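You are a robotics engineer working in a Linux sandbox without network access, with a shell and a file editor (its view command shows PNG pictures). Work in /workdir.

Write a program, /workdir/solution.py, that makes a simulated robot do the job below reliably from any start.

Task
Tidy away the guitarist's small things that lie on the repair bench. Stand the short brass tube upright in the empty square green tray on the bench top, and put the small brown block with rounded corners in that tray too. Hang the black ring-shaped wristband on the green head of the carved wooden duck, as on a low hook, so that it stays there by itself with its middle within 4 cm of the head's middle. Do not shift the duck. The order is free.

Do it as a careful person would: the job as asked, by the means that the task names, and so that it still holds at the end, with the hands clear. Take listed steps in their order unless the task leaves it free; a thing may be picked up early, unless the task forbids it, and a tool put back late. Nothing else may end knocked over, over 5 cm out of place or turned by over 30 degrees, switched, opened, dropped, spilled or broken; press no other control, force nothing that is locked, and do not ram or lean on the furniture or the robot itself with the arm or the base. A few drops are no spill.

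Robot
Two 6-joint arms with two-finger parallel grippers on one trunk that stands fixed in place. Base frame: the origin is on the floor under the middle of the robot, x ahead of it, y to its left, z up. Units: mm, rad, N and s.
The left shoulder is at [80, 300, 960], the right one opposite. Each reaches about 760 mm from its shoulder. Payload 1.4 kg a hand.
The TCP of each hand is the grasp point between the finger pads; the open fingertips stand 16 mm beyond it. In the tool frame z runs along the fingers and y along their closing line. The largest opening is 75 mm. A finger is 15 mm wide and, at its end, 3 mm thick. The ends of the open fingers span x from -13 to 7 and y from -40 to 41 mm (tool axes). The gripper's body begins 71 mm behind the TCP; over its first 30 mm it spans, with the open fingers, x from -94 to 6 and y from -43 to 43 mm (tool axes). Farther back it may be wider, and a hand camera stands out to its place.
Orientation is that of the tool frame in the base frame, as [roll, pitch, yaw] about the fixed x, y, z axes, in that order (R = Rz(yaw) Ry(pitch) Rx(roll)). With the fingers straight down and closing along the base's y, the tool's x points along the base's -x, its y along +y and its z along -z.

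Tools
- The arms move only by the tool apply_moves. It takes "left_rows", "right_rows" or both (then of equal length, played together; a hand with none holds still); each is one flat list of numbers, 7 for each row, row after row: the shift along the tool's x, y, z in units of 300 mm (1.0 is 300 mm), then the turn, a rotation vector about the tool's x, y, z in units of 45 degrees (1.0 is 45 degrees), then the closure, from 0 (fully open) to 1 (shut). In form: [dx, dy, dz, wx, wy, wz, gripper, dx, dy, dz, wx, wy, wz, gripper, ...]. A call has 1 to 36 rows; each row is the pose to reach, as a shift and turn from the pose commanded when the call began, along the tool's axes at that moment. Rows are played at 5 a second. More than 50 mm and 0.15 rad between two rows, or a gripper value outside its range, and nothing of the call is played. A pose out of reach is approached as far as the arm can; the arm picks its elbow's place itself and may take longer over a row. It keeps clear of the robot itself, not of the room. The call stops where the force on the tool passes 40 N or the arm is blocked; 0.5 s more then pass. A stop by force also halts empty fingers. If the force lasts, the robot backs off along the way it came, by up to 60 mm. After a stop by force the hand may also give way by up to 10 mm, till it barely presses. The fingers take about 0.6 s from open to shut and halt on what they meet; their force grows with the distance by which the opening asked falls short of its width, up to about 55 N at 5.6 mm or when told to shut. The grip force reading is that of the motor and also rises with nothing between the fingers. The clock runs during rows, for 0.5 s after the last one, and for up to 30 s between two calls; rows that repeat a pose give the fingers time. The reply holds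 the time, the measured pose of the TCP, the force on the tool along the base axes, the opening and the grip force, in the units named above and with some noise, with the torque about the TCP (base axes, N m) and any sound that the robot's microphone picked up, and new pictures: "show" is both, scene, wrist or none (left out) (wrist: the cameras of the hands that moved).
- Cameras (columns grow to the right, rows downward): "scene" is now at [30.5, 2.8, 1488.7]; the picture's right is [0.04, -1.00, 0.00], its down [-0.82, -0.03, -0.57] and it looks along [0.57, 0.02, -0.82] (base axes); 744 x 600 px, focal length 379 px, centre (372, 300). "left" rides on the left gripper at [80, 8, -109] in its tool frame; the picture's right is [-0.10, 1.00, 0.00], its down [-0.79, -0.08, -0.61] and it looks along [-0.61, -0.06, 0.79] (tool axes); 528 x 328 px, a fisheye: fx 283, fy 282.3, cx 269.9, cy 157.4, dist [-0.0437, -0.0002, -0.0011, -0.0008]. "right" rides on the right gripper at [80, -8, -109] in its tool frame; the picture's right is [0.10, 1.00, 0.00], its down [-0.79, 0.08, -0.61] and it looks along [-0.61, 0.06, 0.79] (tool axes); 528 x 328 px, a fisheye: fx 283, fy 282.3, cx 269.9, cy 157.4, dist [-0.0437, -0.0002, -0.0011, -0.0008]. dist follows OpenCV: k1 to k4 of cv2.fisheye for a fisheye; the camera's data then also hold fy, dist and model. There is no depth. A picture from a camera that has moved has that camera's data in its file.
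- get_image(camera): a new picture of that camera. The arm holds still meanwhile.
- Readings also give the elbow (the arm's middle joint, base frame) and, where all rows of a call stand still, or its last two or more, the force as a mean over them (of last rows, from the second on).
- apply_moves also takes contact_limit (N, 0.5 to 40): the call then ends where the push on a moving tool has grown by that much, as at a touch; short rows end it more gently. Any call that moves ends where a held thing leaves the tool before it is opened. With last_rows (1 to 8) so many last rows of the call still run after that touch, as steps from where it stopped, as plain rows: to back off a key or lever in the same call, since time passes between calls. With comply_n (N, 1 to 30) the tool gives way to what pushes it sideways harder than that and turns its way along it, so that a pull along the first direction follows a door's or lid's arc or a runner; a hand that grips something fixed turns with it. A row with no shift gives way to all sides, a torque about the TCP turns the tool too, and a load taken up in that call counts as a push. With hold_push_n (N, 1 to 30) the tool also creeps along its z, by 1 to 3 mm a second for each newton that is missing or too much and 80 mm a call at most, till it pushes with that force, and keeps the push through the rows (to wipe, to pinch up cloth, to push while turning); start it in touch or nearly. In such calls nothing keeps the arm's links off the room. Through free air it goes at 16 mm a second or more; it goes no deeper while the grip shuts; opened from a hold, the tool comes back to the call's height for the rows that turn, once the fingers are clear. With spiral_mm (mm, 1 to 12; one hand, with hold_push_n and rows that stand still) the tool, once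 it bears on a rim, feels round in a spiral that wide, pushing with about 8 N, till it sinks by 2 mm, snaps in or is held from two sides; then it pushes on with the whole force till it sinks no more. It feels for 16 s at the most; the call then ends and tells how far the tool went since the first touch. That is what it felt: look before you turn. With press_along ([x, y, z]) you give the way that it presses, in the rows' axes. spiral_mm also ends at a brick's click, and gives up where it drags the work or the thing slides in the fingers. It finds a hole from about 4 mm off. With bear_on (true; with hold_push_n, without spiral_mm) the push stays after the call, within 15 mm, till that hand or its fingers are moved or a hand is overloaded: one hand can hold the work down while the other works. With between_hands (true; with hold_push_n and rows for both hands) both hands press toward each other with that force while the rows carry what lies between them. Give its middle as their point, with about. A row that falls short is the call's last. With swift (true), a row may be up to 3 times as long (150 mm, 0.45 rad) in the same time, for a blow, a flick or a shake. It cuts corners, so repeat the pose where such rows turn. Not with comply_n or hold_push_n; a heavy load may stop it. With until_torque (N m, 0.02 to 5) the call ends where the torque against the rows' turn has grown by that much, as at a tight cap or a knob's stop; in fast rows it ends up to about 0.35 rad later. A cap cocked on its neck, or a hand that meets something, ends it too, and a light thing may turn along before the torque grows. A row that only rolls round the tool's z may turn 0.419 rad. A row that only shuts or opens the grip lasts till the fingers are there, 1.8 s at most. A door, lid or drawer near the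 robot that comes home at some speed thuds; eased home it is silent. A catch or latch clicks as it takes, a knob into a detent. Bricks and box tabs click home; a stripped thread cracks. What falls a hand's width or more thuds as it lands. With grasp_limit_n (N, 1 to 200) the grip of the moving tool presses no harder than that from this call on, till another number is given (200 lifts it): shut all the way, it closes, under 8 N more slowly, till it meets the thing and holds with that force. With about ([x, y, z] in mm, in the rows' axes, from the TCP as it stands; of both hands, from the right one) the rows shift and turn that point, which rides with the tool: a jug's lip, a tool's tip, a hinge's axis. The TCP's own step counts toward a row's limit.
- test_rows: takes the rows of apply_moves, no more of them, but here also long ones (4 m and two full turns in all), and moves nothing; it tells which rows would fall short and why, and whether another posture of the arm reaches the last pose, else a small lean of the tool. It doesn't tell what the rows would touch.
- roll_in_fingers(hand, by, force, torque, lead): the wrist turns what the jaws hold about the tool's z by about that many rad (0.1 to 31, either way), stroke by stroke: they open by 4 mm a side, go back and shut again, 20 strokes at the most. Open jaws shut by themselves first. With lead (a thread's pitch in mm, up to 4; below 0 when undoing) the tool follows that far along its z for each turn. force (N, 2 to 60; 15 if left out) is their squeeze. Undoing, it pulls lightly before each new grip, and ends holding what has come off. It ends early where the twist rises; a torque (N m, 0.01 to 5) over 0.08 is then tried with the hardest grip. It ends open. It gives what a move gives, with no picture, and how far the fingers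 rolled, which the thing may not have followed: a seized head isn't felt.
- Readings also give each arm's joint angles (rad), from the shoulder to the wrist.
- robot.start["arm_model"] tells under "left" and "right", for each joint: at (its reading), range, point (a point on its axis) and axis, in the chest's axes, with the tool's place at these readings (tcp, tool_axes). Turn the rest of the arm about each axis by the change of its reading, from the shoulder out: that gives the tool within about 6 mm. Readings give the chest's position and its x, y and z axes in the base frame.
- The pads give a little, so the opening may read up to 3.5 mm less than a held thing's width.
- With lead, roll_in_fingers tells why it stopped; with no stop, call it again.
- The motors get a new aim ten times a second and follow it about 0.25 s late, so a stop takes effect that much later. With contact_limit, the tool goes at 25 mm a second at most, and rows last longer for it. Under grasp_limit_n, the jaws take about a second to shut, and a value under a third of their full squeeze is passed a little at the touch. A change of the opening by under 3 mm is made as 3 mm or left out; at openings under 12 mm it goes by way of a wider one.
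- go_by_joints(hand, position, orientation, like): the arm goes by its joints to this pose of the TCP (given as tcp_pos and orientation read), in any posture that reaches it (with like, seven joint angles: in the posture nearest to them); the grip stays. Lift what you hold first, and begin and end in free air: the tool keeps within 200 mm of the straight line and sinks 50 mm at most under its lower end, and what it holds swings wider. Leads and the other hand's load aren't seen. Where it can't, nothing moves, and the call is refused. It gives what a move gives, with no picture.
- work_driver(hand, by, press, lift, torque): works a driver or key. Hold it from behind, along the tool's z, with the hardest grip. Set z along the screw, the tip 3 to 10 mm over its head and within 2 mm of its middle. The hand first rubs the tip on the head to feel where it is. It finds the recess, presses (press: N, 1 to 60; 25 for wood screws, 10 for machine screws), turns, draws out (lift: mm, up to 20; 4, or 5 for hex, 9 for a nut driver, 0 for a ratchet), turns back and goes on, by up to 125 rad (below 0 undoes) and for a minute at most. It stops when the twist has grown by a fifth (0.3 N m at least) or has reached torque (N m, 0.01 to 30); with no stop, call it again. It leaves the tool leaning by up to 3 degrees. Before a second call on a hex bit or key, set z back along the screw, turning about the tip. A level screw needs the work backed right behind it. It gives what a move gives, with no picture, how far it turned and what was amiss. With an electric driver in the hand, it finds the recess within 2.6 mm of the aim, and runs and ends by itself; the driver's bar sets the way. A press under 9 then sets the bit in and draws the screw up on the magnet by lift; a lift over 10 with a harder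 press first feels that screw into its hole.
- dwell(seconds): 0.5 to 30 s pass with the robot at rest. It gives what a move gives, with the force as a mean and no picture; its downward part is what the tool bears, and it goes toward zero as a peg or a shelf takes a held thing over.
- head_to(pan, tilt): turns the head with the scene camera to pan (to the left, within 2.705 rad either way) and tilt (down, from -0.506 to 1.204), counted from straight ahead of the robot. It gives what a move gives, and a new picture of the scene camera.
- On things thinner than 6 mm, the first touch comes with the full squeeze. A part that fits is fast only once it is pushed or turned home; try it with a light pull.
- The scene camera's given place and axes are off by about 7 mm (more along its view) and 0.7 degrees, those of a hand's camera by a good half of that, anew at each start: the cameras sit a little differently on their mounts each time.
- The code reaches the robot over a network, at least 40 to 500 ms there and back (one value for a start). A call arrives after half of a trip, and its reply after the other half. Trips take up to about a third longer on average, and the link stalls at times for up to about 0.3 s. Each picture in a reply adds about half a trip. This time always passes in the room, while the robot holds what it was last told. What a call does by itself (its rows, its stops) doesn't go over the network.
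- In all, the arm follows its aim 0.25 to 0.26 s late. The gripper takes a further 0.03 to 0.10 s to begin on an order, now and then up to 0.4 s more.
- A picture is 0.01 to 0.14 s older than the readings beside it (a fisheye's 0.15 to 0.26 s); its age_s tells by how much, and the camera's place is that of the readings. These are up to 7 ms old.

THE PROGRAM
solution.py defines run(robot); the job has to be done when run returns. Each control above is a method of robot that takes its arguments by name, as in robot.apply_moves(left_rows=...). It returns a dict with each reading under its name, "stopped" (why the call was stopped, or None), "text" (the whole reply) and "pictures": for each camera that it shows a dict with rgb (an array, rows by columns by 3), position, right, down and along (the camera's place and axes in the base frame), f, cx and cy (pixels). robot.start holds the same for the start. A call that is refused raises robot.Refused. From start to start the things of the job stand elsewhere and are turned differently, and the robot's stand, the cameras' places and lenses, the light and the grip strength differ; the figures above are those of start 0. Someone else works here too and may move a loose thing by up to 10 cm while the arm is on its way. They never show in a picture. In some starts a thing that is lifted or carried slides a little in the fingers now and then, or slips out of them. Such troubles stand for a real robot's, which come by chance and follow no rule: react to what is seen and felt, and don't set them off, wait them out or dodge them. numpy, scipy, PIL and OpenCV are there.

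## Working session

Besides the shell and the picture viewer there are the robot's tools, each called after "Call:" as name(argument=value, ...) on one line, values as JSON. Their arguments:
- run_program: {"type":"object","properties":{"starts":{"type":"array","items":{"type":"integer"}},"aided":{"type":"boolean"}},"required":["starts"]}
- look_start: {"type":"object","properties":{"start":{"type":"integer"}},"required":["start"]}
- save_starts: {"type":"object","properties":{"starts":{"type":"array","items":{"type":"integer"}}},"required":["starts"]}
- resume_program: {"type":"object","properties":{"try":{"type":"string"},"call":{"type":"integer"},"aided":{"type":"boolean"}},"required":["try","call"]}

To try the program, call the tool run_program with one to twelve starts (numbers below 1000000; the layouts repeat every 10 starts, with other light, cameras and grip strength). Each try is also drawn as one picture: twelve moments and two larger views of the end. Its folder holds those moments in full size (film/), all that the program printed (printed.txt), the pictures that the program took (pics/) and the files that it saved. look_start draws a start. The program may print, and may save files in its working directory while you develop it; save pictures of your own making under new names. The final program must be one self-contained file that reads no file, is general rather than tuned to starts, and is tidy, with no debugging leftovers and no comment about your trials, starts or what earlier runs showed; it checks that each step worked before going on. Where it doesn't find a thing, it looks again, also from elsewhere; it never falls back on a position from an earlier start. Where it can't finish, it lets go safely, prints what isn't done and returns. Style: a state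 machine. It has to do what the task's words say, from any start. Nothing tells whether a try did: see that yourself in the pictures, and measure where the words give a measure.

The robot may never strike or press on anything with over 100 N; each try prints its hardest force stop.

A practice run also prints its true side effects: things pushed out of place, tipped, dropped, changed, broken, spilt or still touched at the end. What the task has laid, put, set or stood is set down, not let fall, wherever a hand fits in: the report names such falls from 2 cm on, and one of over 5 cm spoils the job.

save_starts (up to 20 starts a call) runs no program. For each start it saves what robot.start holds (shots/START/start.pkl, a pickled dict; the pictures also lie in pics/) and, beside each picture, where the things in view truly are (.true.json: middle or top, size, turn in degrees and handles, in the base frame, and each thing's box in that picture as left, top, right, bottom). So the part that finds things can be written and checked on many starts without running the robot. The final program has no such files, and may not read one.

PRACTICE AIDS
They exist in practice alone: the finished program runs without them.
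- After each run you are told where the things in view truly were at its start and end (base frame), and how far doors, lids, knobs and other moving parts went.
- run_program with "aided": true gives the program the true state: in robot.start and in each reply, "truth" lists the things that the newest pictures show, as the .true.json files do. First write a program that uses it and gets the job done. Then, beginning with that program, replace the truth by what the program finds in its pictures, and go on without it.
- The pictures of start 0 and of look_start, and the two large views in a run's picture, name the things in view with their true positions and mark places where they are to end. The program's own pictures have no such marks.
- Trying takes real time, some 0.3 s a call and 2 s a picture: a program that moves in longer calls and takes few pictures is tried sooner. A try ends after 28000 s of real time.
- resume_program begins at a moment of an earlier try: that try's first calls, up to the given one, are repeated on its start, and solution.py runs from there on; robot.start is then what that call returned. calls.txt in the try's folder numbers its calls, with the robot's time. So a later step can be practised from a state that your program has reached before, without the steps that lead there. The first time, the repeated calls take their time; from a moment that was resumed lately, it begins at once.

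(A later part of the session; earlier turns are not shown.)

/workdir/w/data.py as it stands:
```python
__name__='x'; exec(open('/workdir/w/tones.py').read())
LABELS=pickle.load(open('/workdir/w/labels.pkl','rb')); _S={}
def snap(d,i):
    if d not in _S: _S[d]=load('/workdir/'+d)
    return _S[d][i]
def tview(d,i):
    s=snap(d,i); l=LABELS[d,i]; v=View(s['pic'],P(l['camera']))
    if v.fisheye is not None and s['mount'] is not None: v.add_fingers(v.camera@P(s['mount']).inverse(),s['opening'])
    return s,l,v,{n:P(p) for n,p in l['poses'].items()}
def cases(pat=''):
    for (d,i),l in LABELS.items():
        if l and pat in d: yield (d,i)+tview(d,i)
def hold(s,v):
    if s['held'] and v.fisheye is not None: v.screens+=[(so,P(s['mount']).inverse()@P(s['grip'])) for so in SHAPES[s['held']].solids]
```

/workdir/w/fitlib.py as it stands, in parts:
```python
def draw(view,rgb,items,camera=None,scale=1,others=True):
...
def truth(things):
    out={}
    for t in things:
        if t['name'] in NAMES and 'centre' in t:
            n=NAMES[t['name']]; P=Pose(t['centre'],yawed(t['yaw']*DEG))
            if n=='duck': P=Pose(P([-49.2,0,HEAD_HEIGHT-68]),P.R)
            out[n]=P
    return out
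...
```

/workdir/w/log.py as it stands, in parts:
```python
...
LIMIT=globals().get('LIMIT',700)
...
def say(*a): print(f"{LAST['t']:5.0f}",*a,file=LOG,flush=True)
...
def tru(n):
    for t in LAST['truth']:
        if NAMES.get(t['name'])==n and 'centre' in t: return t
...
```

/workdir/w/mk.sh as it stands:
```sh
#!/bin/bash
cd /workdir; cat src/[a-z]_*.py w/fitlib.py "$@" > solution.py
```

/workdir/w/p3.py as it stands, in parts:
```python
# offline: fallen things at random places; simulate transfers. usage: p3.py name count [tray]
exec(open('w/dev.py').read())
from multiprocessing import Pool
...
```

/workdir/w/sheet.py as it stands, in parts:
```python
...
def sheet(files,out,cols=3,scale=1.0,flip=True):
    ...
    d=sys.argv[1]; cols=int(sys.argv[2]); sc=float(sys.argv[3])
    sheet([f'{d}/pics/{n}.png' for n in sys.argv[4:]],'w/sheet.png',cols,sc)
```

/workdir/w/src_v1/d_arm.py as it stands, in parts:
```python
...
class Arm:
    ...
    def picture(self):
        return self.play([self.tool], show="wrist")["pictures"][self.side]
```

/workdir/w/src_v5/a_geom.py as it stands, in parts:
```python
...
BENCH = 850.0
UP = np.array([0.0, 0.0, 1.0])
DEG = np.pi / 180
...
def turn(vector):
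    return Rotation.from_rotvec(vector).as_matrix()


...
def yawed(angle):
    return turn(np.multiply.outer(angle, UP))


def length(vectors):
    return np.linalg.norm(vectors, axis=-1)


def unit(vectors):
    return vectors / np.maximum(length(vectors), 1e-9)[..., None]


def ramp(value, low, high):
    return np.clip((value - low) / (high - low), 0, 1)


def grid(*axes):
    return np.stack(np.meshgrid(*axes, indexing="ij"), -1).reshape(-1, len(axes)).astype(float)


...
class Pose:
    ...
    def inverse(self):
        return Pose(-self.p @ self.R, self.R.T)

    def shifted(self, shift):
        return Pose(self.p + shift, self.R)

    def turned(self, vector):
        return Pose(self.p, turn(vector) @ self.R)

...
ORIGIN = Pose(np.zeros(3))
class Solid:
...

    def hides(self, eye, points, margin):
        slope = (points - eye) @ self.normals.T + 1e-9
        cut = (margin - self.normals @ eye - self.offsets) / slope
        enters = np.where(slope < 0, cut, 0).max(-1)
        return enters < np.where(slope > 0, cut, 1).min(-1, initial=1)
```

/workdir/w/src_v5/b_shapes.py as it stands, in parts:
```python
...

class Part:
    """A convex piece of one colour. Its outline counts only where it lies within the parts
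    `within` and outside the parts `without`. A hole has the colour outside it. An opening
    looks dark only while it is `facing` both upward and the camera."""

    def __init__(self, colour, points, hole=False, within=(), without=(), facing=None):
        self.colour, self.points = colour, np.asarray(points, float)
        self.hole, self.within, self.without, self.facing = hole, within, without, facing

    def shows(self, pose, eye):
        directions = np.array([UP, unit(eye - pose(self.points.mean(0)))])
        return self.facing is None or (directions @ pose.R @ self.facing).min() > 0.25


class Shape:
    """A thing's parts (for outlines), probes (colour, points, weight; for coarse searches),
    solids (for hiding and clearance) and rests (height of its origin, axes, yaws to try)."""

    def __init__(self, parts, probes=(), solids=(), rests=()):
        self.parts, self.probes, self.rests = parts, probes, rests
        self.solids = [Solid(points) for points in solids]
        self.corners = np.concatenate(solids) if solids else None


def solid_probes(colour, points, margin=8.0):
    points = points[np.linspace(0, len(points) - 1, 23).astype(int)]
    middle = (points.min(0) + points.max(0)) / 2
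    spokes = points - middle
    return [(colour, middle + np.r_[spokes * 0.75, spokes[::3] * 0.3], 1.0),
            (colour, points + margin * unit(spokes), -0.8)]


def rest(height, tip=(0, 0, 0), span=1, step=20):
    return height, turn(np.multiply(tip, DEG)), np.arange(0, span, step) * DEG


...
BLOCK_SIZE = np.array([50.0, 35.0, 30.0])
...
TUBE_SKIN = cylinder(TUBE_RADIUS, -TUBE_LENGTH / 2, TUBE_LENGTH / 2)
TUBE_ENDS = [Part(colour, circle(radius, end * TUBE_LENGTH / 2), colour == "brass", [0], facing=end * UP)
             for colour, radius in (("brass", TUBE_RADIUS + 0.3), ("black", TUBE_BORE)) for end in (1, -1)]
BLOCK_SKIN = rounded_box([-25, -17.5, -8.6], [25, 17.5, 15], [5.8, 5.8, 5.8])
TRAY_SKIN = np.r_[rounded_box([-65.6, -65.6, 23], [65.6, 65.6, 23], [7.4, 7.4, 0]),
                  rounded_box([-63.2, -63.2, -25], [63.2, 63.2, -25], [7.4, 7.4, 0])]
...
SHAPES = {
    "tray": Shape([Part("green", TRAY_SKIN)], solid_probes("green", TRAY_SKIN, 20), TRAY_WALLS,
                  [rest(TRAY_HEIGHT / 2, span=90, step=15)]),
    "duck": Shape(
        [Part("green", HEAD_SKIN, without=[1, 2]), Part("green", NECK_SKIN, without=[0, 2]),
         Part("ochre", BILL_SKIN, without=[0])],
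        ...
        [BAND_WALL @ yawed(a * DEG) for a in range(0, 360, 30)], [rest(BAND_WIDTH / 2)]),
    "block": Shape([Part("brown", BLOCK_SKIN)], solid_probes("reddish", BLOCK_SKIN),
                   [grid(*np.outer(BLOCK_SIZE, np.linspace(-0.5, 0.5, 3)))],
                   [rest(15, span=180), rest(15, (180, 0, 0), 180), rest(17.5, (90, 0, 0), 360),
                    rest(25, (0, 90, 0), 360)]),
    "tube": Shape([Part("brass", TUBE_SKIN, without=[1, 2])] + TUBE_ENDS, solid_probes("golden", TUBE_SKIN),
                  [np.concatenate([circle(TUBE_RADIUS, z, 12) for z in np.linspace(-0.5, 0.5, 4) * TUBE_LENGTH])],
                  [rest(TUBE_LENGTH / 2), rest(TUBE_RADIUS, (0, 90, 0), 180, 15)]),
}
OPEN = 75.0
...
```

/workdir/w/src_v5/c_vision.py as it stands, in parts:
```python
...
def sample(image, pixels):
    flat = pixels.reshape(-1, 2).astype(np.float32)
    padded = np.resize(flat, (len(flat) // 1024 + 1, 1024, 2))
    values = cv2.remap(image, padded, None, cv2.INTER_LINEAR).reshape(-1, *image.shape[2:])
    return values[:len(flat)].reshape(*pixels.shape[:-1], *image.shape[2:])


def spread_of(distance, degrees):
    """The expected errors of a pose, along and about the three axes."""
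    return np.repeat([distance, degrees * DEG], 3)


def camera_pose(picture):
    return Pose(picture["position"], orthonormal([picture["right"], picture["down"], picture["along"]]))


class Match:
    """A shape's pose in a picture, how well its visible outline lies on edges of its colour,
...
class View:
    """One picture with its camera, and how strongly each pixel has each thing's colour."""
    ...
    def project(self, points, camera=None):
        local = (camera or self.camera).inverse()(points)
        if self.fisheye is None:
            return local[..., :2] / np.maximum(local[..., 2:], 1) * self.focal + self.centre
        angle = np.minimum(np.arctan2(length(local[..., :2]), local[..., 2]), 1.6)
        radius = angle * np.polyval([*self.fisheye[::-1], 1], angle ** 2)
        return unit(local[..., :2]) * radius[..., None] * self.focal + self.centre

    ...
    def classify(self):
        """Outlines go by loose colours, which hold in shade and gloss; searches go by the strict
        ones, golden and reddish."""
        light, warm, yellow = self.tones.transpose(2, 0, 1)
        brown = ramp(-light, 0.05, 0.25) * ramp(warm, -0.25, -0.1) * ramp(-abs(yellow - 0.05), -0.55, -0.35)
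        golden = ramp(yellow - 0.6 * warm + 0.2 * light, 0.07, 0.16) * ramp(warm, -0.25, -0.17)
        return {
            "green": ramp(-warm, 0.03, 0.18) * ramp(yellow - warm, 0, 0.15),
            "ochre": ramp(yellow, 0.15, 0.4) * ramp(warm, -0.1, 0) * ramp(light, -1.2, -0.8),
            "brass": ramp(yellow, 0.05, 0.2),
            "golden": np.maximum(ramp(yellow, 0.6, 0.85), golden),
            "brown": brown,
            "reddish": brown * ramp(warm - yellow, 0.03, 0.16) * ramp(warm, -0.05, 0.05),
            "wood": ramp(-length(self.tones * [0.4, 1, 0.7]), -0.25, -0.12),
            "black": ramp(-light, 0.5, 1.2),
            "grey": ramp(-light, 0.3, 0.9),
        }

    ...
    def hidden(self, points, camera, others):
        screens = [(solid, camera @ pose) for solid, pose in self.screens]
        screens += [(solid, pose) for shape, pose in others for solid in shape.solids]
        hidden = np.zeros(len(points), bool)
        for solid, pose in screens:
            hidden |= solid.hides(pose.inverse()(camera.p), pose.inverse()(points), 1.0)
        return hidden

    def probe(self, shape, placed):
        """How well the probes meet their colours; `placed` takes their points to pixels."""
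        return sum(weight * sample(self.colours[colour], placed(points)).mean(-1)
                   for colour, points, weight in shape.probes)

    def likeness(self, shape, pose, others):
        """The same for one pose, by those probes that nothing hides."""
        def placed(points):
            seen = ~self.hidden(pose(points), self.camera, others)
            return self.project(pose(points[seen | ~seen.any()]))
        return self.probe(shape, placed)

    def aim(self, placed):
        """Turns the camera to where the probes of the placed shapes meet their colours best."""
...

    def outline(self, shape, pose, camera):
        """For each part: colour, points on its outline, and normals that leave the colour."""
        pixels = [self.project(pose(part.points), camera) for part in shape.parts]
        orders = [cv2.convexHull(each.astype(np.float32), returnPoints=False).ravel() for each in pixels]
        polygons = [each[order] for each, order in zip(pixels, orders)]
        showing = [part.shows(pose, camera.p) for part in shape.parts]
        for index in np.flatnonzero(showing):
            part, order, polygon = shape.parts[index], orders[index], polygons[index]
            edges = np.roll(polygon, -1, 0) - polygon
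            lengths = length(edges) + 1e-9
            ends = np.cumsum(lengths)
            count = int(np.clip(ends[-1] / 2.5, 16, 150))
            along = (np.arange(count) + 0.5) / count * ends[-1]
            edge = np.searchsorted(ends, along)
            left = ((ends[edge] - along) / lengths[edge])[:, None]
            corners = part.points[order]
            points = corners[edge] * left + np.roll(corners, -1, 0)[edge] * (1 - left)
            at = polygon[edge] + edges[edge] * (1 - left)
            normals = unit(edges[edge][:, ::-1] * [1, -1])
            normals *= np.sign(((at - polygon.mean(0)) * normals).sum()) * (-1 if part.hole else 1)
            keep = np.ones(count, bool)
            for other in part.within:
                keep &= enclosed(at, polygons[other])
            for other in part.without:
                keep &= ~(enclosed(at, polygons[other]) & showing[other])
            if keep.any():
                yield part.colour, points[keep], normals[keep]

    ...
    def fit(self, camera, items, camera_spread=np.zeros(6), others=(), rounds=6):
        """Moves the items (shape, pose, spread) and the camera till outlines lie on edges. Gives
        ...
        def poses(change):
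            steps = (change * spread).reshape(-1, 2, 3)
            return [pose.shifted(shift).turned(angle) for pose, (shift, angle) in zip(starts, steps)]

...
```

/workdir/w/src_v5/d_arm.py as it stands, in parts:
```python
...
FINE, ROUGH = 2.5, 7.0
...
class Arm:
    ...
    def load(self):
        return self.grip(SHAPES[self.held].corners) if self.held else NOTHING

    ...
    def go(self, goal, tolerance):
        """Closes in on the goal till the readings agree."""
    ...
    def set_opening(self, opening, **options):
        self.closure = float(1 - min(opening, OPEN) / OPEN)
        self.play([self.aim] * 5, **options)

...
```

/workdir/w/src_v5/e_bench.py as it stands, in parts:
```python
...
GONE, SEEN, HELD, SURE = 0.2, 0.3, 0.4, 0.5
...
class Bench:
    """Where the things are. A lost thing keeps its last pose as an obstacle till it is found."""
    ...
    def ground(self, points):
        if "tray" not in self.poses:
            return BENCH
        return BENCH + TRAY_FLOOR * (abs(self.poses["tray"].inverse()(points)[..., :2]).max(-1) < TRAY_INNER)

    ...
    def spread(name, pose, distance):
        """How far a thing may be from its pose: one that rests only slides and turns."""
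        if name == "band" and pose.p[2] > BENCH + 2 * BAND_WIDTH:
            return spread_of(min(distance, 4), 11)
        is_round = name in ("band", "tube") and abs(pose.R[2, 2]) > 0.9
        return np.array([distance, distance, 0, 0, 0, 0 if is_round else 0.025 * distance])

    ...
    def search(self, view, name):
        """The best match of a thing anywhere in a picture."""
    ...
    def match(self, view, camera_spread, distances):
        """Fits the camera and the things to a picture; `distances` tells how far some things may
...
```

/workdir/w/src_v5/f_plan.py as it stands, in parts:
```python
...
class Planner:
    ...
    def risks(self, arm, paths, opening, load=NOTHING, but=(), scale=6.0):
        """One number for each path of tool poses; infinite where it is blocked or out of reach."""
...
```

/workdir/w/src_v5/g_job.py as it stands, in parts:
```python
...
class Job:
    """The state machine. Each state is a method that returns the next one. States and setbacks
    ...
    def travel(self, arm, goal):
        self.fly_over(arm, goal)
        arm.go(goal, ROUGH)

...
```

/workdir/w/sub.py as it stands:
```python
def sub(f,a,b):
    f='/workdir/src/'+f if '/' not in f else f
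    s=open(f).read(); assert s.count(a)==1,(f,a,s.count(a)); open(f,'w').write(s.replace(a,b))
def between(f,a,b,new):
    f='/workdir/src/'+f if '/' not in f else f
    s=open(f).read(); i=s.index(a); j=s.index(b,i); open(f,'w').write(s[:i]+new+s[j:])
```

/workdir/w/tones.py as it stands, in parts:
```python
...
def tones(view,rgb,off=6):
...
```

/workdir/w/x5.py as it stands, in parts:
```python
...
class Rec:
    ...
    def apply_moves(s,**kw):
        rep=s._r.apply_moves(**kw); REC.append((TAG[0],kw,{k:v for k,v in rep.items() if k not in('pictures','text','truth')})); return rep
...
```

```bash
cd /workdir; cat w/dev.py; cat w/fitlib.py | head -60; cat w/lt.py; cat > w/crops.py <<'E'
# crops of a run's pictures round a point: crops.py RUN x y z half scale names...
exec(open('w/dev.py').read())
import json
from PIL import Image
run=sys.argv[1]; P=np.array([float(a) for a in sys.argv[2:5]]); half=int(sys.argv[5]); sc=int(sys.argv[6]); tiles=[]
for n in sys.argv[7:]:
    pic=json.load(open(f'runs/{run}/pics/{n}.json')); pic['rgb']=np.array(Image.open(f'runs/{run}/pics/{n}.png').convert('RGB'))
    v=View(pic,camera_pose(pic)); u=v.project(P).round().astype(int); h=half if 'scene' in n else half*2
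    im=np.pad(pic['rgb'],((400,400),(400,400),(0,0)))[u[1]+400-h:u[1]+400+h,u[0]+400-h:u[0]+400+h]
    im=cv2.resize(im,(2*half*sc,)*2,interpolation=cv2.INTER_CUBIC); cv2.putText(im,n,(3,14),0,.5,(255,255,255)); tiles.append(im)
while len(tiles)%4: tiles.append(tiles[0]*0)
Image.fromarray(np.vstack([np.hstack(tiles[i:i+4]) for i in range(0,len(tiles),4)])).save('w/sheet.png')
E
cat runs/024_start50/pics/031_scene.json; python3 w/crops.py 024_start50 519 -197 867 30 5 006_scene 031_scene 032_scene 033_scene 037_right 042_left 048_right 053_left 059_right 061_right 064_right 067_right
```

```text
import pickle,json,sys,time,glob
for _f in sorted(glob.glob('/workdir/src/[a-z]_*.py'))+['/workdir/w/fitlib.py']: exec(compile(open(_f).read(),_f,'exec'))
np.set_printoptions(precision=1,suppress=True,linewidth=170)
def rpy(o): return Rotation.from_euler('xyz',o).as_matrix()
def draw(view,rgb,items,camera=None,scale=1,others=True):
    camera=camera or view.camera
    im=cv2.resize(np.ascontiguousarray(rgb[...,::-1]),None,fx=scale,fy=scale,interpolation=cv2.INTER_CUBIC)
    for i,(shape,pose) in enumerate(items):
        for col,X,n in view.outline(shape,pose,camera):
            hid=view.hidden(pose(X),camera,items[:i]+items[i+1:])
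            for (u,v),h in zip((view.project(pose(X),camera)+.5)*scale-.5,hid):
                if 0<=u<im.shape[1]-2 and 0<=v<im.shape[0]-2: im[int(round(v)):int(round(v))+(scale>1)+1,int(round(u))]=(255,0,255) if h else (255,255,0)
    return im
NAMES={'brass slide':'tube','green tested tray':'tray','felt waxing block':'block','wristband':'band','carved duck':'duck'}
def truth(things):
    out={}
    for t in things:
        if t['name'] in NAMES and 'centre' in t:
            n=NAMES[t['name']]; P=Pose(t['centre'],yawed(t['yaw']*DEG))
            if n=='duck': P=Pose(P([-49.2,0,HEAD_HEIGHT-68]),P.R)
            out[n]=P
    return out
def tool_of(rep,side): return Pose(rep[side+'_tcp_pos'],rpy(rep[side+'_orientation']))
# crops of a thing when it lies: usage lt.py name colour RUN...
exec(open('/workdir/w/snap.py').read().split("if __name__")[0])
name,colour=sys.argv[1:3]; ims=[]
for d in sys.argv[3:]:
    S=load(d); n=0; seen=set()
    for i,s in enumerate(S):
        t=[t for t in s['truth'] if NAMES.get(t['name'])==name and 'centre' in t]
        if s['kind']=='check' or not t or t[0]['tilt']<60 or s['held']==name: continue
        v=mkview(s,True); c=v.project(np.array(t[0]['centre'])); dist=length(v.camera.p-t[0]['centre'])
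        key=tuple((v.camera.p/60).round())
        if key in seen or not(10<c[0]<v.tones.shape[1]-10 and 10<c[1]<v.tones.shape[0]-10): continue
        seen.add(key); n+=1
        if n>8: break
        w=int(130*v.focal[0]/dist)
        rgb=s['pic']['rgb'][...,::-1] if colour=='-' else np.repeat((v.colours[colour]*255).astype(np.uint8)[...,None],3,2)
        im=cv2.resize(cv2.getRectSubPix(np.ascontiguousarray(rgb),(w,w),tuple(map(float,c))),(196,196),interpolation=cv2.INTER_CUBIC)
        if v.fisheye is not None: im=im[::-1,::-1].copy()
        cv2.putText(im,f'{d[-2:]}#{i}',(4,14),0,0.5,(255,255,255),1); ims.append(im)
sheet(ims,8)
{"position": [34.7, 0.1, 1493.8], "right": [0.0013, -1.0, 0.0], "down": [-0.7826, -0.001, -0.6226], "along": [0.6226, 0.0008, -0.7826], "f": 350.7, "cx": 372.0, "cy": 300.0, "age_s": 0.051}
```

View /workdir/w/sheet.png

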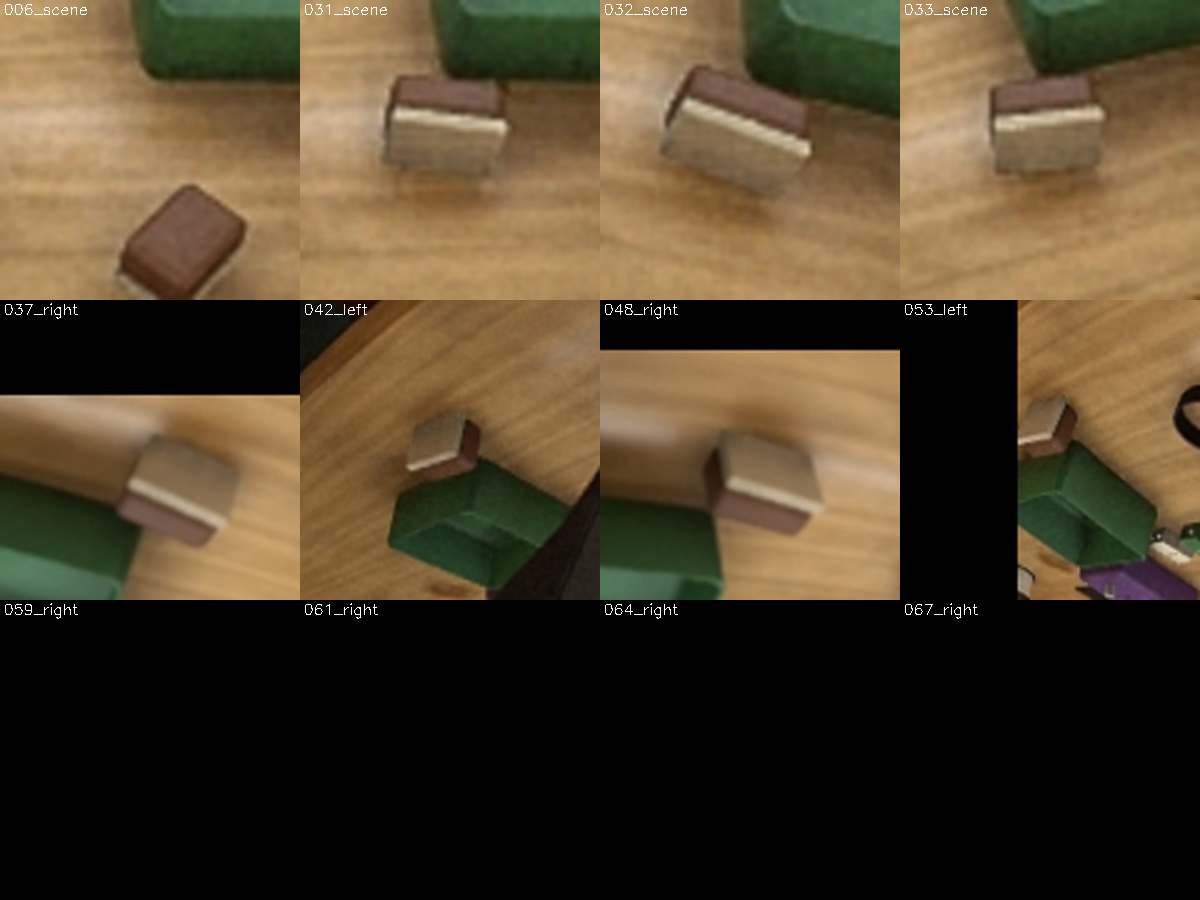

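```bash
cd /workdir; ls -la runs/*/snap.pkl | awk '{print $5/1e6, $9}' | tr '\n' ';'; cat w/snap.py; cat w/ev3.py; grep -h "FORCED\|SOUND" runs/023_*/log.txt | cut -c1-150 | head -30
```

```text
18.9576 runs/012_start20/snap.pkl;21.4133 runs/012_start21/snap.pkl;37.6147 runs/012_start22/snap.pkl;25.3189 runs/012_start23/snap.pkl;29.8868 runs/012_start24/snap.pkl;29.2475 runs/012_start25/snap.pkl;29.741 runs/012_start26/snap.pkl;35.1952 runs/012_start27/snap.pkl;32.8565 runs/012_start28/snap.pkl;35.4784 runs/012_start29/snap.pkl;80.2335 runs/023_start43/snap.pkl;85.1367 runs/023_start45/snap.pkl;68.186 runs/023_start47/snap.pkl;173.213 runs/023_start48/snap.pkl;# usage: python3 w/snap.py RUNDIR cols scale idx[:crop-on-name] ...   (overlay of poses after the look)
exec(open('/workdir/w/dev.py').read())
def P(t): return None if t is None else Pose(*t)
def load(d): return pickle.load(open(d+'/snap.pkl','rb'))
def mkview(s,after=False):
    v=View(s['pic'],P(s['camera_after'] if after else s['camera']))
    if v.fisheye is not None:
        if after and s['mount'] is not None: tool=v.camera@P(s['mount']).inverse()
        else: tool=P(s['tool'])
        if s['mount'] is not None: v.add_fingers(tool,s['opening'])
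    return v
def render(s,scale=1,crop=None,size=(130,100),overlay=True,colour=None):
    v=mkview(s,True); items=[(SHAPES[n],P(p)) for n,p in s['after'].items()]
    if s['held'] and v.fisheye is not None: items.append((SHAPES[s['held']],v.camera@P(s['mount']).inverse()@P(s['grip'])))
    rgb=s['pic']['rgb']
    if colour: rgb=np.repeat((v.colours[colour]*255).astype(np.uint8)[...,None],3,2)
    im=draw(v,rgb,items if overlay else [],scale=scale)
    if crop:
        T=truth(s['truth'])
        c=v.project((T[crop] if crop in T else P(s['after'][crop])).p)*scale
        w,h=size[0]*scale,size[1]*scale
        im=cv2.getRectSubPix(im,(int(w),int(h)),(float(round(c[0])),float(round(c[1]))))
    elif v.fisheye is None: im=cv2.resize(im[int(110*scale):int(438*scale),int(108*scale):int(636*scale)],(int(528*scale),int(328*scale)))
    if v.fisheye is not None: im=im[::-1,::-1].copy()
    return im
def sheet(ims,cols,out='/workdir/w/sheet.png'):
    ims=[cv2.resize(i,ims[0].shape[1::-1]) for i in ims]
    while len(ims)%cols: ims.append(np.zeros_like(ims[0]))
    cv2.imwrite(out,np.vstack([np.hstack(ims[i:i+cols]) for i in range(0,len(ims),cols)]))
if __name__=='__main__':
    S=load(sys.argv[1]); cols=int(sys.argv[2]); sc=float(sys.argv[3]); ims=[]
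    for a in sys.argv[4:]:
        f=a.split(':')+['','']; i=int(f[0])
        im=render(S[i],sc,f[1] or None,overlay=f[2]=='' ,colour=f[2] if f[2] not in ('','-') else None)
        cv2.putText(im,a,(4,14),0,0.5,(255,255,255),1); ims.append(im)
    sheet(ims,cols)
# search: scene + overlook views; true quality, error, best false quality; band hypothesised on bare duck
exec(open('/workdir/w/data.py').read())
from multiprocessing import Pool
def one(key):
    s,l,v,T=tview(*key); out=[]
    if s['held'] or (v.fisheye is not None and v.camera.p[2]<1070): return out
    T={n:p for n,p in T.items()}
    if v.fisheye is not None and s['mount'] is None: return out
    if v.fisheye is None and key[1]>0 and key[1]%3: return out
    for n,p in T.items():
        b=Bench(); b.front=T["tray"].p[0]-200 if "tray" in T else 400; b.poses={m:q for m,q in T.items() if m!=n}; b.lost={m for m in SHAPES if m not in b.poses}
        vis=v.trace(SHAPES[n],p,v.camera,b.placed(),2)[1].visible
        if unit(v.camera.p-p.p*[1,1,0]-BENCH*UP)[2]<.47: vis=0
        t0=time.process_time(); m=b.search(v,n); t=time.process_time()-t0
        g=b.guesses; b.guesses=lambda v,n:[[x for x in G if length(x.p-p.p)>45] for G in g(v,n)]
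        f=b.search(v,n)
        if f.pose is not None and length(f.pose.p-p.p)<30: f.quality=0
        e=99 if m.pose is None else length(m.pose.p-p.p); up=0 if m.pose is None else np.arccos(np.clip(m.pose.R[:,2]@p.R[:,2],-1,1))/DEG
        out.append((n+('_hung' if n=='band' and p.p[2]>900 else '')+('/scene' if v.fisheye is None else '/wrist'),key,vis,m.quality,e,up,f.quality,t,None if f.pose is None else f.pose.p,v.likeness(SHAPES[n],p,b.placed()),0 if f.pose is None else v.likeness(SHAPES[n],f.pose,b.placed())))
    return out
sys.modules['x']=sys.modules['__main__']
with Pool(2) as pool: R=sum(pool.map(one,[k for k,l in LABELS.items() if l and (len(sys.argv)<2 or sys.argv[1] in k[0])],1),[])
np.set_printoptions(precision=2)
for tag in sorted({r[0] for r in R}):
    X=np.array([r[2:8] for r in R if r[0]==tag]); Y=X[X[:,0]>.4]
    if not len(Y): print(tag,"none visible; false",X[:,4].max()); continue
    print(f'{tag:16}{len(Y):4} q',np.percentile(Y[:,1],[0,10,50]),'err',np.percentile(Y[:,2],[50,90,100]).round(1),'up',Y[:,3].max().round(),'false',np.percentile(X[:,4],[50,90,100]),'like',np.percentile([r[9] for r in R if r[0]==tag and r[2]>.4],[0,10,50]),'f',np.max([r[10] for r in R if r[0]==tag and r[6]>.35]+[0]).round(2))
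for r in R:
    if r[6]>.42: print('FALSE',r[0],r[1][0][-10:],r[1][1],f'{r[6]:.2f} {r[10]:.2f}',r[8].round())
    if r[2]>.4 and (r[4]>6 or r[3]<.5 or r[5]>20): print('MISS',r[0],r[1][0][-10:],r[1][1],np.array(r[2:6]))
   73 FORCED DROP block [ 549.5 -173.3  955.5]
  175 FORCED DROP tube [646.8 -77.1 976.5]
  247 FORCED DROP band [ 559.   117.6 1020.8]
  249 SOUND c124 heard: thud
   63 FORCED DROP block [ 483.8 -190.3  955.7]
  186 FORCED DROP tube [488.7 -68.  971.6]
  317 FORCED DROP band [ 507.5   78.8 1034.7]
  320 SOUND c128 heard: thud
   53 FORCED DROP block [ 480.7 -183.7  954.6]
   55 SOUND c25 heard: thud, thud
  103 FORCED DROP tube [494.6 -78.4 962.7]
  225 FORCED DROP band [ 504.3   75.1 1038. ]
  227 SOUND c96 heard: thud
  101 FORCED DROP tube [555.9 -56.5 971.7]
  710 FORCED DROP band [ 567.1  183.6 1015.2]
  713 SOUND c302 heard: thud
```

```bash
cd /workdir; cat > w/t_felt.py <<'E'
exec(open('w/dev.py').read())
from PIL import Image
def load_pic(run,n):
    pic=json.load(open(f'runs/{run}/pics/{n}.json')); pic['rgb']=np.array(Image.open(f'runs/{run}/pics/{n}.png').convert('RGB')); return pic
P=np.array([519,-197,867.]); rows=[]
for n in ['031_scene','033_scene','037_right','042_left','048_right']:
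    pic=load_pic('024_start50',n); v=View(pic,camera_pose(pic)); u=v.project(P).round().astype(int); h=26 if 'scene' in n else 52
    def crop(im): return cv2.resize(np.pad(im,((400,400),(400,400),(0,0)))[u[1]+400-h:u[1]+400+h,u[0]+400-h:u[0]+400+h],(208,208),interpolation=cv2.INTER_NEAREST)
    t=[np.repeat(np.clip(128+v.tones[...,i:i+1]*k,0,255).astype(np.uint8),3,2) for i,k in enumerate((150,500,400))]
    rows.append(np.hstack([crop(i) for i in [pic['rgb']]+t]))
    if n=='031_scene':
        print(np.round(v.tones[u[1]-14:u[1]+12,u[0]-2].T*100).astype(int)); print(np.round(v.tones[u[1]+2,u[0]-24:u[0]+16].T*100).astype(int))
Image.fromarray(np.vstack(rows)).save('w/sheet.png')
E
python3 w/t_felt.py
```

```text
[[-42 -36 -36 -38 -49 -56 -23  11   9 -15 -27 -30 -29 -32 -37 -39 -42 -46 -51 -51 -48 -43 -47 -48 -45 -38]
 [  1   4   4   4   5   2  -7 -12 -11  -7  -3  -2  -4  -4  -4  -4  -3  -2   3   7   9  10  12  13  12  10]
 [-15 -20 -21 -20 -15  -9 -16 -21 -18 -12  -8  -6  -5  -3  -5  -5  -4  -1   6  12  17  16  19  20  17  14]]
[[  1   1  -1  -2  -1  -2  -6 -10 -16 -18 -33 -45 -49 -51 -55 -54 -51 -48 -47 -47 -44 -40 -42 -45 -44 -43 -41 -42 -42 -41 -42 -42 -35 -38 -39 -42 -41 -39 -37 -37]
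 [ -3  -2  -2  -3  -3  -2  -2   0   2   0  -1  -1   1   2   3   1   0   0   0   1  -1  -4  -3  -2  -4  -4  -3   0   0   0   0  -1  -2  -2   0   2   4   4   4   4]
 [ -7  -7  -6  -5  -7  -7  -5  -4  -5  -7  -4   0  -1  -3  -5  -6  -5  -7  -6  -7  -6  -5  -4  -4  -5  -5  -5  -6  -7  -6  -4  -5  -7  -7  -7  -7  -7  -5  -6  -5]]
```

View /workdir/w/sheet.png

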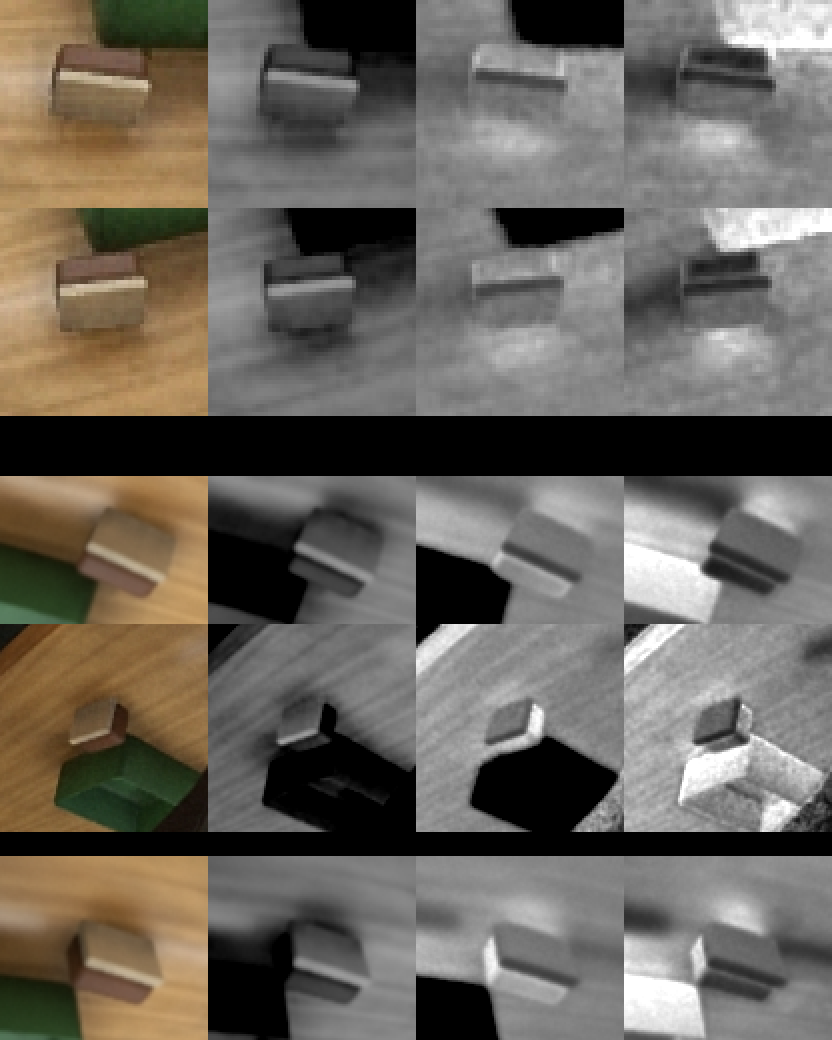

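```bash
cd /workdir; cat > w/e1.py <<'E'
exec(open('w/sub.py').read())
between('b_shapes.py','class Part:','def solid_probes','''class Part:
    """A convex piece of one colour. Its outline counts only where it lies within the parts
    `within` and outside the parts `without`. A hole has the colour outside it. A part with a
    `face` shows only while the face's cosines to the vertical and to the camera pass `least`."""

    def __init__(self, colour, points, hole=False, within=(), without=(), face=None, least=None):
        self.colour, self.points = colour, np.asarray(points, float)
        self.hole, self.within, self.without, self.face, self.least = hole, within, without, face, least

    def shows(self, pose, eye):
        directions = np.array([UP, unit(eye - pose(self.points.mean(0)))])
        return self.face is None or (directions @ pose.R @ self.face > self.least).all()


class Shape:
    """A thing's parts (for outlines), probes (colour, points, weight; for coarse searches),
    solids (for hiding and clearance), rests (height of its origin, axes, yaws to try) and covers
    (which hide its own probes)."""

    def __init__(self, parts, probes=(), solids=(), rests=(), covers=()):
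        self.parts, self.probes, self.rests = parts, probes, rests
        self.solids, self.covers = list(map(Solid, solids)), list(map(Solid, covers))
        self.corners = np.concatenate(solids) if solids else None


''')
sub('b_shapes.py','colour == "brass", [0], facing=end * UP)','colour == "brass", [0], [], end * UP, 0.25)')
sub('b_shapes.py','TRAY_SKIN = np.r_','FELT_SKIN = grid([-25, 25], [-17.5, 17.5], [-15, -8.6])\nTRAY_SKIN = np.r_')
between('b_shapes.py','    "block": Shape(','    "tube": Shape(','''    "block": Shape(
        [Part("brown", BLOCK_SKIN, without=[1]),
         Part("brown", FELT_SKIN, hole=True, within=[0], face=-UP, least=(-2, 0))],
        solid_probes("reddish", BLOCK_SKIN), [grid(*np.outer(BLOCK_SIZE, np.linspace(-0.5, 0.5, 3)))],
        [rest(15, span=180), rest(15, (180, 0, 0), 180), rest(17.5, (90, 0, 0), 360), rest(25, (0, 90, 0), 360)],
        [FELT_SKIN]),
''')
sub('c_vision.py','''            seen = ~self.hidden(pose(points), self.camera, others)
            return self.project''','''            seen = ~self.hidden(pose(points), self.camera, others)
            for cover in shape.covers:
                seen &= ~cover.hides(pose.inverse()(self.camera.p), points, 1.0)
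            return self.project''')
E
python3 w/e1.py; cat > w/t_felt2.py <<'E'
exec(open('w/snap.py').read().split("if __name__")[0])
from PIL import Image
def load_pic(run,n):
    pic=json.load(open(f'runs/{run}/pics/{n}.json')); pic['rgb']=np.array(Image.open(f'runs/{run}/pics/{n}.png').convert('RGB')); return pic
T=truth([dict(name=k,centre=c,yaw=0) for k,c in (('green tested tray',[620,-270,875]),('brass slide',[654,-57,880]),('wristband',[580,-40,857]),('carved duck',[563,150,918]))])
ims=[]
for n in ['031_scene','032_scene','033_scene','037_right','042_left','048_right','053_left','074_scene']:
    pic=load_pic('024_start50',n); v=View(pic,camera_pose(pic)); b=Bench(); b.front=420; b.poses=dict(T); b.lost={'block'}
    if v.fisheye is not None: v.aim(b.placed())
    v.camera,m=b.match(v,spread_of(10,2),{}); v.camera,m=b.match(v,spread_of(5,1),{}); t=time.time()
    r=b.search(v,'block'); print(n,{k:round(x.quality,2) for k,x in m.items()},f'{r.quality:.2f}/{r.visible:.2f}',r.pose and (r.pose.p,r.pose.R[:,2],r.pose.R[:,0],v.likeness(SHAPES['block'],r.pose,b.placed()).round(2)),f'{time.time()-t:.1f}s')
    sc=6 if v.fisheye is None else 3
    im=draw(v,pic['rgb'],[(SHAPES['block'],r.pose)] if r.pose else [],scale=sc); c=v.project(np.array([519,-197,867.]))*sc
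    ims.append(cv2.getRectSubPix(im,(280,280),tuple(map(float,c.round()))))
sheet(ims,4)
E
python3 w/t_felt2.py
```

```text
031_scene {'tray': np.float64(0.91), 'tube': np.float64(0.84), 'band': np.float64(0.64), 'duck': np.float64(0.61)} 0.21/0.39 (array([718.1, 163.7, 875. ]), array([-0.4, -0.9,  0. ]), array([-0., -0., -1.]), np.float32(0.73)) 2.1s
032_scene {'tray': np.float64(0.91), 'tube': np.float64(0.84), 'band': np.float64(0.69), 'duck': np.float64(0.63)} 0.20/0.30 (array([710.8, 159.2, 875. ]), array([-0.8, -0.7,  0. ]), array([-0., -0., -1.]), np.float32(0.81)) 2.1s
033_scene {'tray': np.float64(0.91), 'tube': np.float64(0.83), 'band': np.float64(0.65), 'duck': np.float64(0.74)} 0.20/0.35 (array([712.6, 159.3, 875. ]), array([-0.9,  0.4,  0. ]), array([-0.,  0., -1.]), np.float32(0.82)) 2.2s
037_right {'tray': np.float64(0.86), 'tube': np.float64(0.82), 'band': np.float64(0.82), 'duck': np.float64(0.62)} 0.54/1.00 (array([ 518.5, -196.1,  867.5]), array([ 1. , -0.2,  0. ]), array([0.2, 1. , 0. ]), np.float32(0.81)) 2.7s
042_left {'tray': np.float64(0.55), 'tube': np.float64(0.86), 'band': np.float64(0.91), 'duck': np.float64(0.53)} 0.58/1.00 (array([677.2, 277. , 875. ]), array([1. , 0.2, 0. ]), array([ 0.,  0., -1.]), np.float32(0.6)) 3.0s
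048_right {'tray': np.float64(0.92), 'tube': np.float64(0.81), 'band': np.float64(0.86), 'duck': np.float64(0.0)} 0.87/1.00 (array([ 518. , -197.1,  867.5]), array([ 1. , -0.2,  0. ]), array([0.2, 1. , 0. ]), np.float32(0.86)) 1.6s
053_left {'tray': np.float64(0.82), 'tube': np.float64(0.83), 'band': np.float64(0.91), 'duck': np.float64(0.69)} 0.54/0.97 (array([ 504.1, -168.7,  875. ]), array([ 0.9, -0.4,  0. ]), array([ 0., -0., -1.]), np.float32(0.72)) 2.9s
074_scene {'tray': np.float64(0.91), 'tube': np.float64(0.84), 'band': np.float64(0.61), 'duck': np.float64(0.62)} 0.39/0.43 (array([718.9, 167.8, 875. ]), array([0.4, 0.9, 0. ]), array([ 0.,  0., -1.]), np.float32(0.55)) 2.2s
```

View /workdir/w/sheet.png

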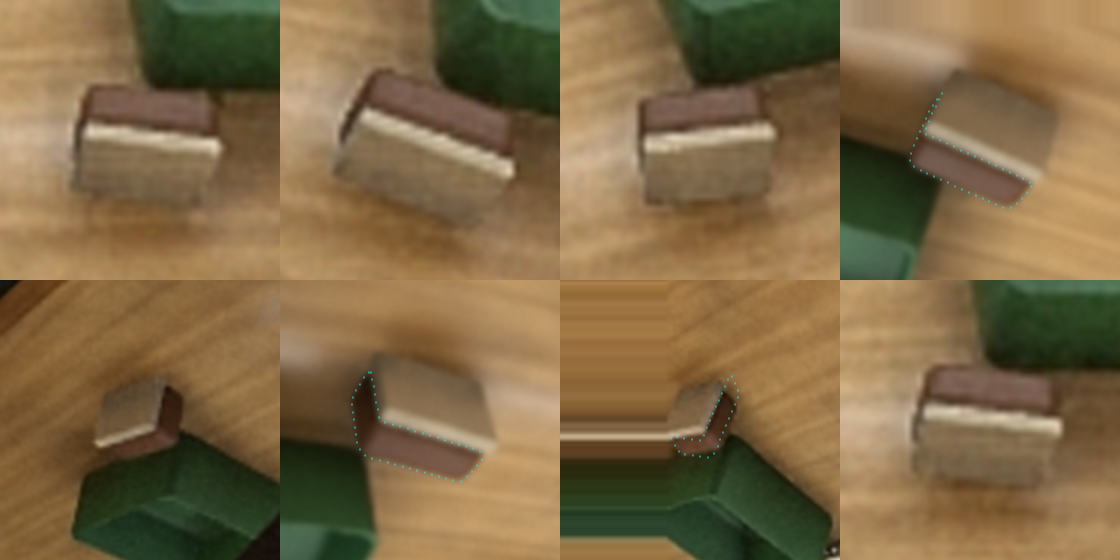

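```bash
cd /workdir; cat > w/e2.py <<'E'
exec(open('w/sub.py').read())
between('a_geom.py','    def hides(self, eye','        enters =','''    def hides(self, eye, points, margin):
        eye = eye[..., None, :]
        slope = (points - eye) @ self.normals.T + 1e-9
        cut = (margin - eye @ self.normals.T - self.offsets) / slope
''')
between('c_vision.py','    def probe(self','    def outline(','''    def probe(self, shape, eye, pixels, hidden=lambda points: False):
        """How well those probes that nothing hides meet their colours. The eye is in the shape's
        frame, and `pixels` takes points from there into the picture."""
        score = 0
        for colour, points, weight in shape.probes:
            seen = np.ones(len(points), bool) ^ hidden(points)
            for cover in shape.covers:
                seen = seen & ~cover.hides(eye, points, 1.0)
            shares = (seen + 1e-3) / (seen + 1e-3).sum(-1, keepdims=True)
            score = score + weight * (sample(self.colours[colour], pixels(points)) * shares).sum(-1)
        return score

    def likeness(self, shape, pose, others):
        return self.probe(shape, pose.inverse()(self.camera.p), lambda points: self.project(pose(points)),
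                          lambda points: self.hidden(pose(points), self.camera, others))

    def aim(self, placed):
        """Turns the camera to where the probes of the placed shapes meet their colours best."""
        swing = np.arange(-13, 13.1, 0.65)
        swings = grid(swing, swing, np.linspace(-6, 6, 5)) * DEG
        turns, scores = turn(swings), np.zeros(len(swings))
        for shape, pose in placed:
            local = self.camera.inverse() @ pose
            scores += self.probe(shape, local.inverse().p,
                                 lambda points: self.project(self.camera(local(points) @ turns)))
        self.camera = self.camera @ ORIGIN.turned(swings[scores.argmax()])

    def spots(self, shape, positions, rotations, count):
        """The positions, well apart, where the shape's probes meet their colours best."""
        colour, points, _ = shape.probes[0]
        near = cv2.dilate(self.colours[colour], np.ones((5, 5)))
        met = sample(near, self.project(positions[:, None] + points[::4] @ rotations[0].T))
        positions = positions[met.mean(1) > 0.15]
        if not len(positions):
            return
        scores = np.max([self.probe(shape, (self.camera.p - positions) @ R,
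                                    lambda points: self.project(positions[:, None] + points @ R.T))
                         for R in rotations], axis=0)
        enough = max(0.1, 0.4 * scores.max())
        for _ in range(count):
            if scores.max() < enough:
                return
            spot = positions[scores.argmax()]
            scores[length(positions - spot) < 20] = 0
            yield spot

''')
sub('c_vision.py','''            "black": ramp''','''            "bare": ramp(yellow + 0.35 * light, -0.14, -0.06),
            "black": ramp''')
sub('b_shapes.py','''        solid_probes("reddish", BLOCK_SKIN), [grid(''','''        solid_probes("reddish", BLOCK_SKIN) + [("bare", grid([-15, 0, 15], [-9, 0, 9], [-17]), -0.8)],
        [grid(''')
E
python3 w/e2.py; python3 w/t_felt2.py | sed 's/np.float64//g; s/array//g' | cut -c1-200
cat > w/tumble.py <<'E'
# dev only: tumble a thing TUMBLES[name] times at random free places, to practise the recovery
_carry=Job.carry; _rng=np.random.default_rng(int(time.time()))
def carry(s):
    arm=s.arm; name=arm.held
    if TUMBLES.get(name,0)<=0: return _carry(s)
    b=s.bench; W=arm.tool@arm.grip; K=SHAPES[name].corners
    for k in range(400):
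        P=Pose([_rng.uniform(b.front+60,b.front+235),_rng.uniform(b.poses['tray'].p[1]-40,b.poses['duck'].p[1]-60),0])
        R=yawed(_rng.uniform(-1.2,1.2))@arm.tool.R@turn([0,_rng.choice([-1,1])*_rng.uniform(*TIP)*DEG,0])@turn([0,0,_rng.uniform(-.3,.3)])
        tool=Pose(P.p-R@arm.grip.p,R); tool.p[2]+=BENCH+_rng.uniform(*FALL)-tool(arm.load)[:,2].min()
        if b.ground(P.p)==BENCH and s.planner.risks(arm,[[tool,tool.shifted(50*UP)]],OPEN,arm.load)[0]<.3: break
    else: say('NO TUMBLE'); return _carry(s)
    TUMBLES[name]-=1; s.trail=[]; s.effort=0; s.planner.failures.clear(); s.plan=None
    s.travel(arm,tool); say('FORCED DROP',name,tool(arm.grip.p))
    s.robot.apply_moves(**{arm.side+'_rows':[0,0,0,0,0,0,0]*6}); s.trail=[tool.shifted(70*UP)]
    held=arm.held; arm.held=None; arm.closure=0.; arm.go(tool.shifted(70*UP),ROUGH); arm.held=held; arm.set_opening(0)
carry.__name__='carry'; Job.carry=carry
_search2=Bench.search
def search2(s,view,name):
    m=_search2(s,view,name); t=tru(name)
    if not t or name not in TUMBLES: return m
    ok=m.pose is not None and length(m.pose.p-t['centre'])<9 and m.quality>SURE-.05
    say('    truth',name,t['centre'],t['tilt'],t['yaw'],'ok' if ok else 'MISSED')
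    return m
Bench.search=search2
E
cat > w/f_a.py <<'E'
TUMBLES={'block':6}; TIP=(35,60); FALL=(8,25); LIMIT=1100
E
w/mk.sh w/f_a.py w/log.py w/tumble.py
```

```text
031_scene {'tray': (0.91), 'tube': (0.84), 'band': (0.64), 'duck': (0.61)} 0.55/1.00 (([ 551.8, -208.8,  865. ]), ([ 0., -0., -1.]), ([0.4, 0.9, 0. ]), (0.78)) 4.9s
032_scene {'tray': (0.91), 'tube': (0.84), 'band': (0.69), 'duck': (0.63)} 0.62/1.00 (([ 518.9, -198.3,  867.5]), ([ 1. , -0.2,  0. ]), ([0.2, 1. , 0. ]), (0.77)) 4.7s
033_scene {'tray': (0.91), 'tube': (0.83), 'band': (0.65), 'duck': (0.74)} 0.35/1.00 (([ 552.4, -206.4,  865. ]), ([ 0., -0., -1.]), ([0.2, 1. , 0. ]), (0.72)) 4.6s
037_right {'tray': (0.86), 'tube': (0.82), 'band': (0.82), 'duck': (0.62)} 0.54/1.00 (([ 518.5, -196.1,  867.5]), ([ 1. , -0.2,  0. ]), ([0.2, 1. , 0. ]), (0.8)) 4.6s
042_left {'tray': (0.55), 'tube': (0.86), 'band': (0.91), 'duck': (0.53)} 0.79/1.00 (([ 517.5, -195.1,  867.5]), ([ 1. , -0.2,  0. ]), ([0.2, 1. , 0. ]), (0.84)) 3.5s
048_right {'tray': (0.92), 'tube': (0.81), 'band': (0.86), 'duck': (0.0)} 0.87/1.00 (([ 518. , -197.1,  867.5]), ([ 1. , -0.2,  0. ]), ([0.2, 1. , 0. ]), (0.86)) 2.2s
053_left {'tray': (0.82), 'tube': (0.83), 'band': (0.91), 'duck': (0.69)} 0.49/1.00 (([728.7, 299.3, 865. ]), ([ 0.,  0., -1.]), ([-1. ,  0.2,  0. ]), (0.56)) 5.0s
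074_scene {'tray': (0.91), 'tube': (0.84), 'band': (0.61), 'duck': (0.62)} 0.38/1.00 (([ 560.2, -217.8,  865. ]), ([ 0., -0., -1.]), ([1. , 0.1, 0. ]), (0.66)) 4.5s
```

```bash
cd /workdir; cat >> w/tumble.py <<'E'
def search3(s,view,name):
    m=search2(s,view,name); t=tru(name)
    if not HELP or not t or name not in TUMBLES or (m.pose is not None and length(m.pose.p-t['centre'])<9 and m.quality>SURE): return m
    best=Match(None,0,0); c=np.array(t['centre'],float)
    for h,axes,yaws in SHAPES[name].rests:
        if abs(s.ground(c)+h-c[2])<1.6 and (name!='block' or abs(np.arccos(axes[2,2])/DEG-t['tilt'])<30):
            for R in yawed(yaws)@axes:
                P=Pose(c,R); _,(x,)=view.fit(view.camera,[(SHAPES[name],P,s.spread(name,P,8)*[.3,.3,0,0,0,1])],others=s.placed(s.lost|{name}),rounds=4)
                if x.quality>best.quality: best=x
    if best.pose is None or best.visible<.3 or best.quality<.25: return Match(None,0,0)
    say(f'    HELPED {best.quality:.2f}'); best.quality=max(best.quality,.62); return best
Bench.search=search3
E
echo "TUMBLES={'block':6}; TIP=(35,60); FALL=(8,25); LIMIT=1000; HELP=True" > w/f_a.py; w/mk.sh w/f_a.py w/log.py w/tumble.py
```

```text
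(no output)
```

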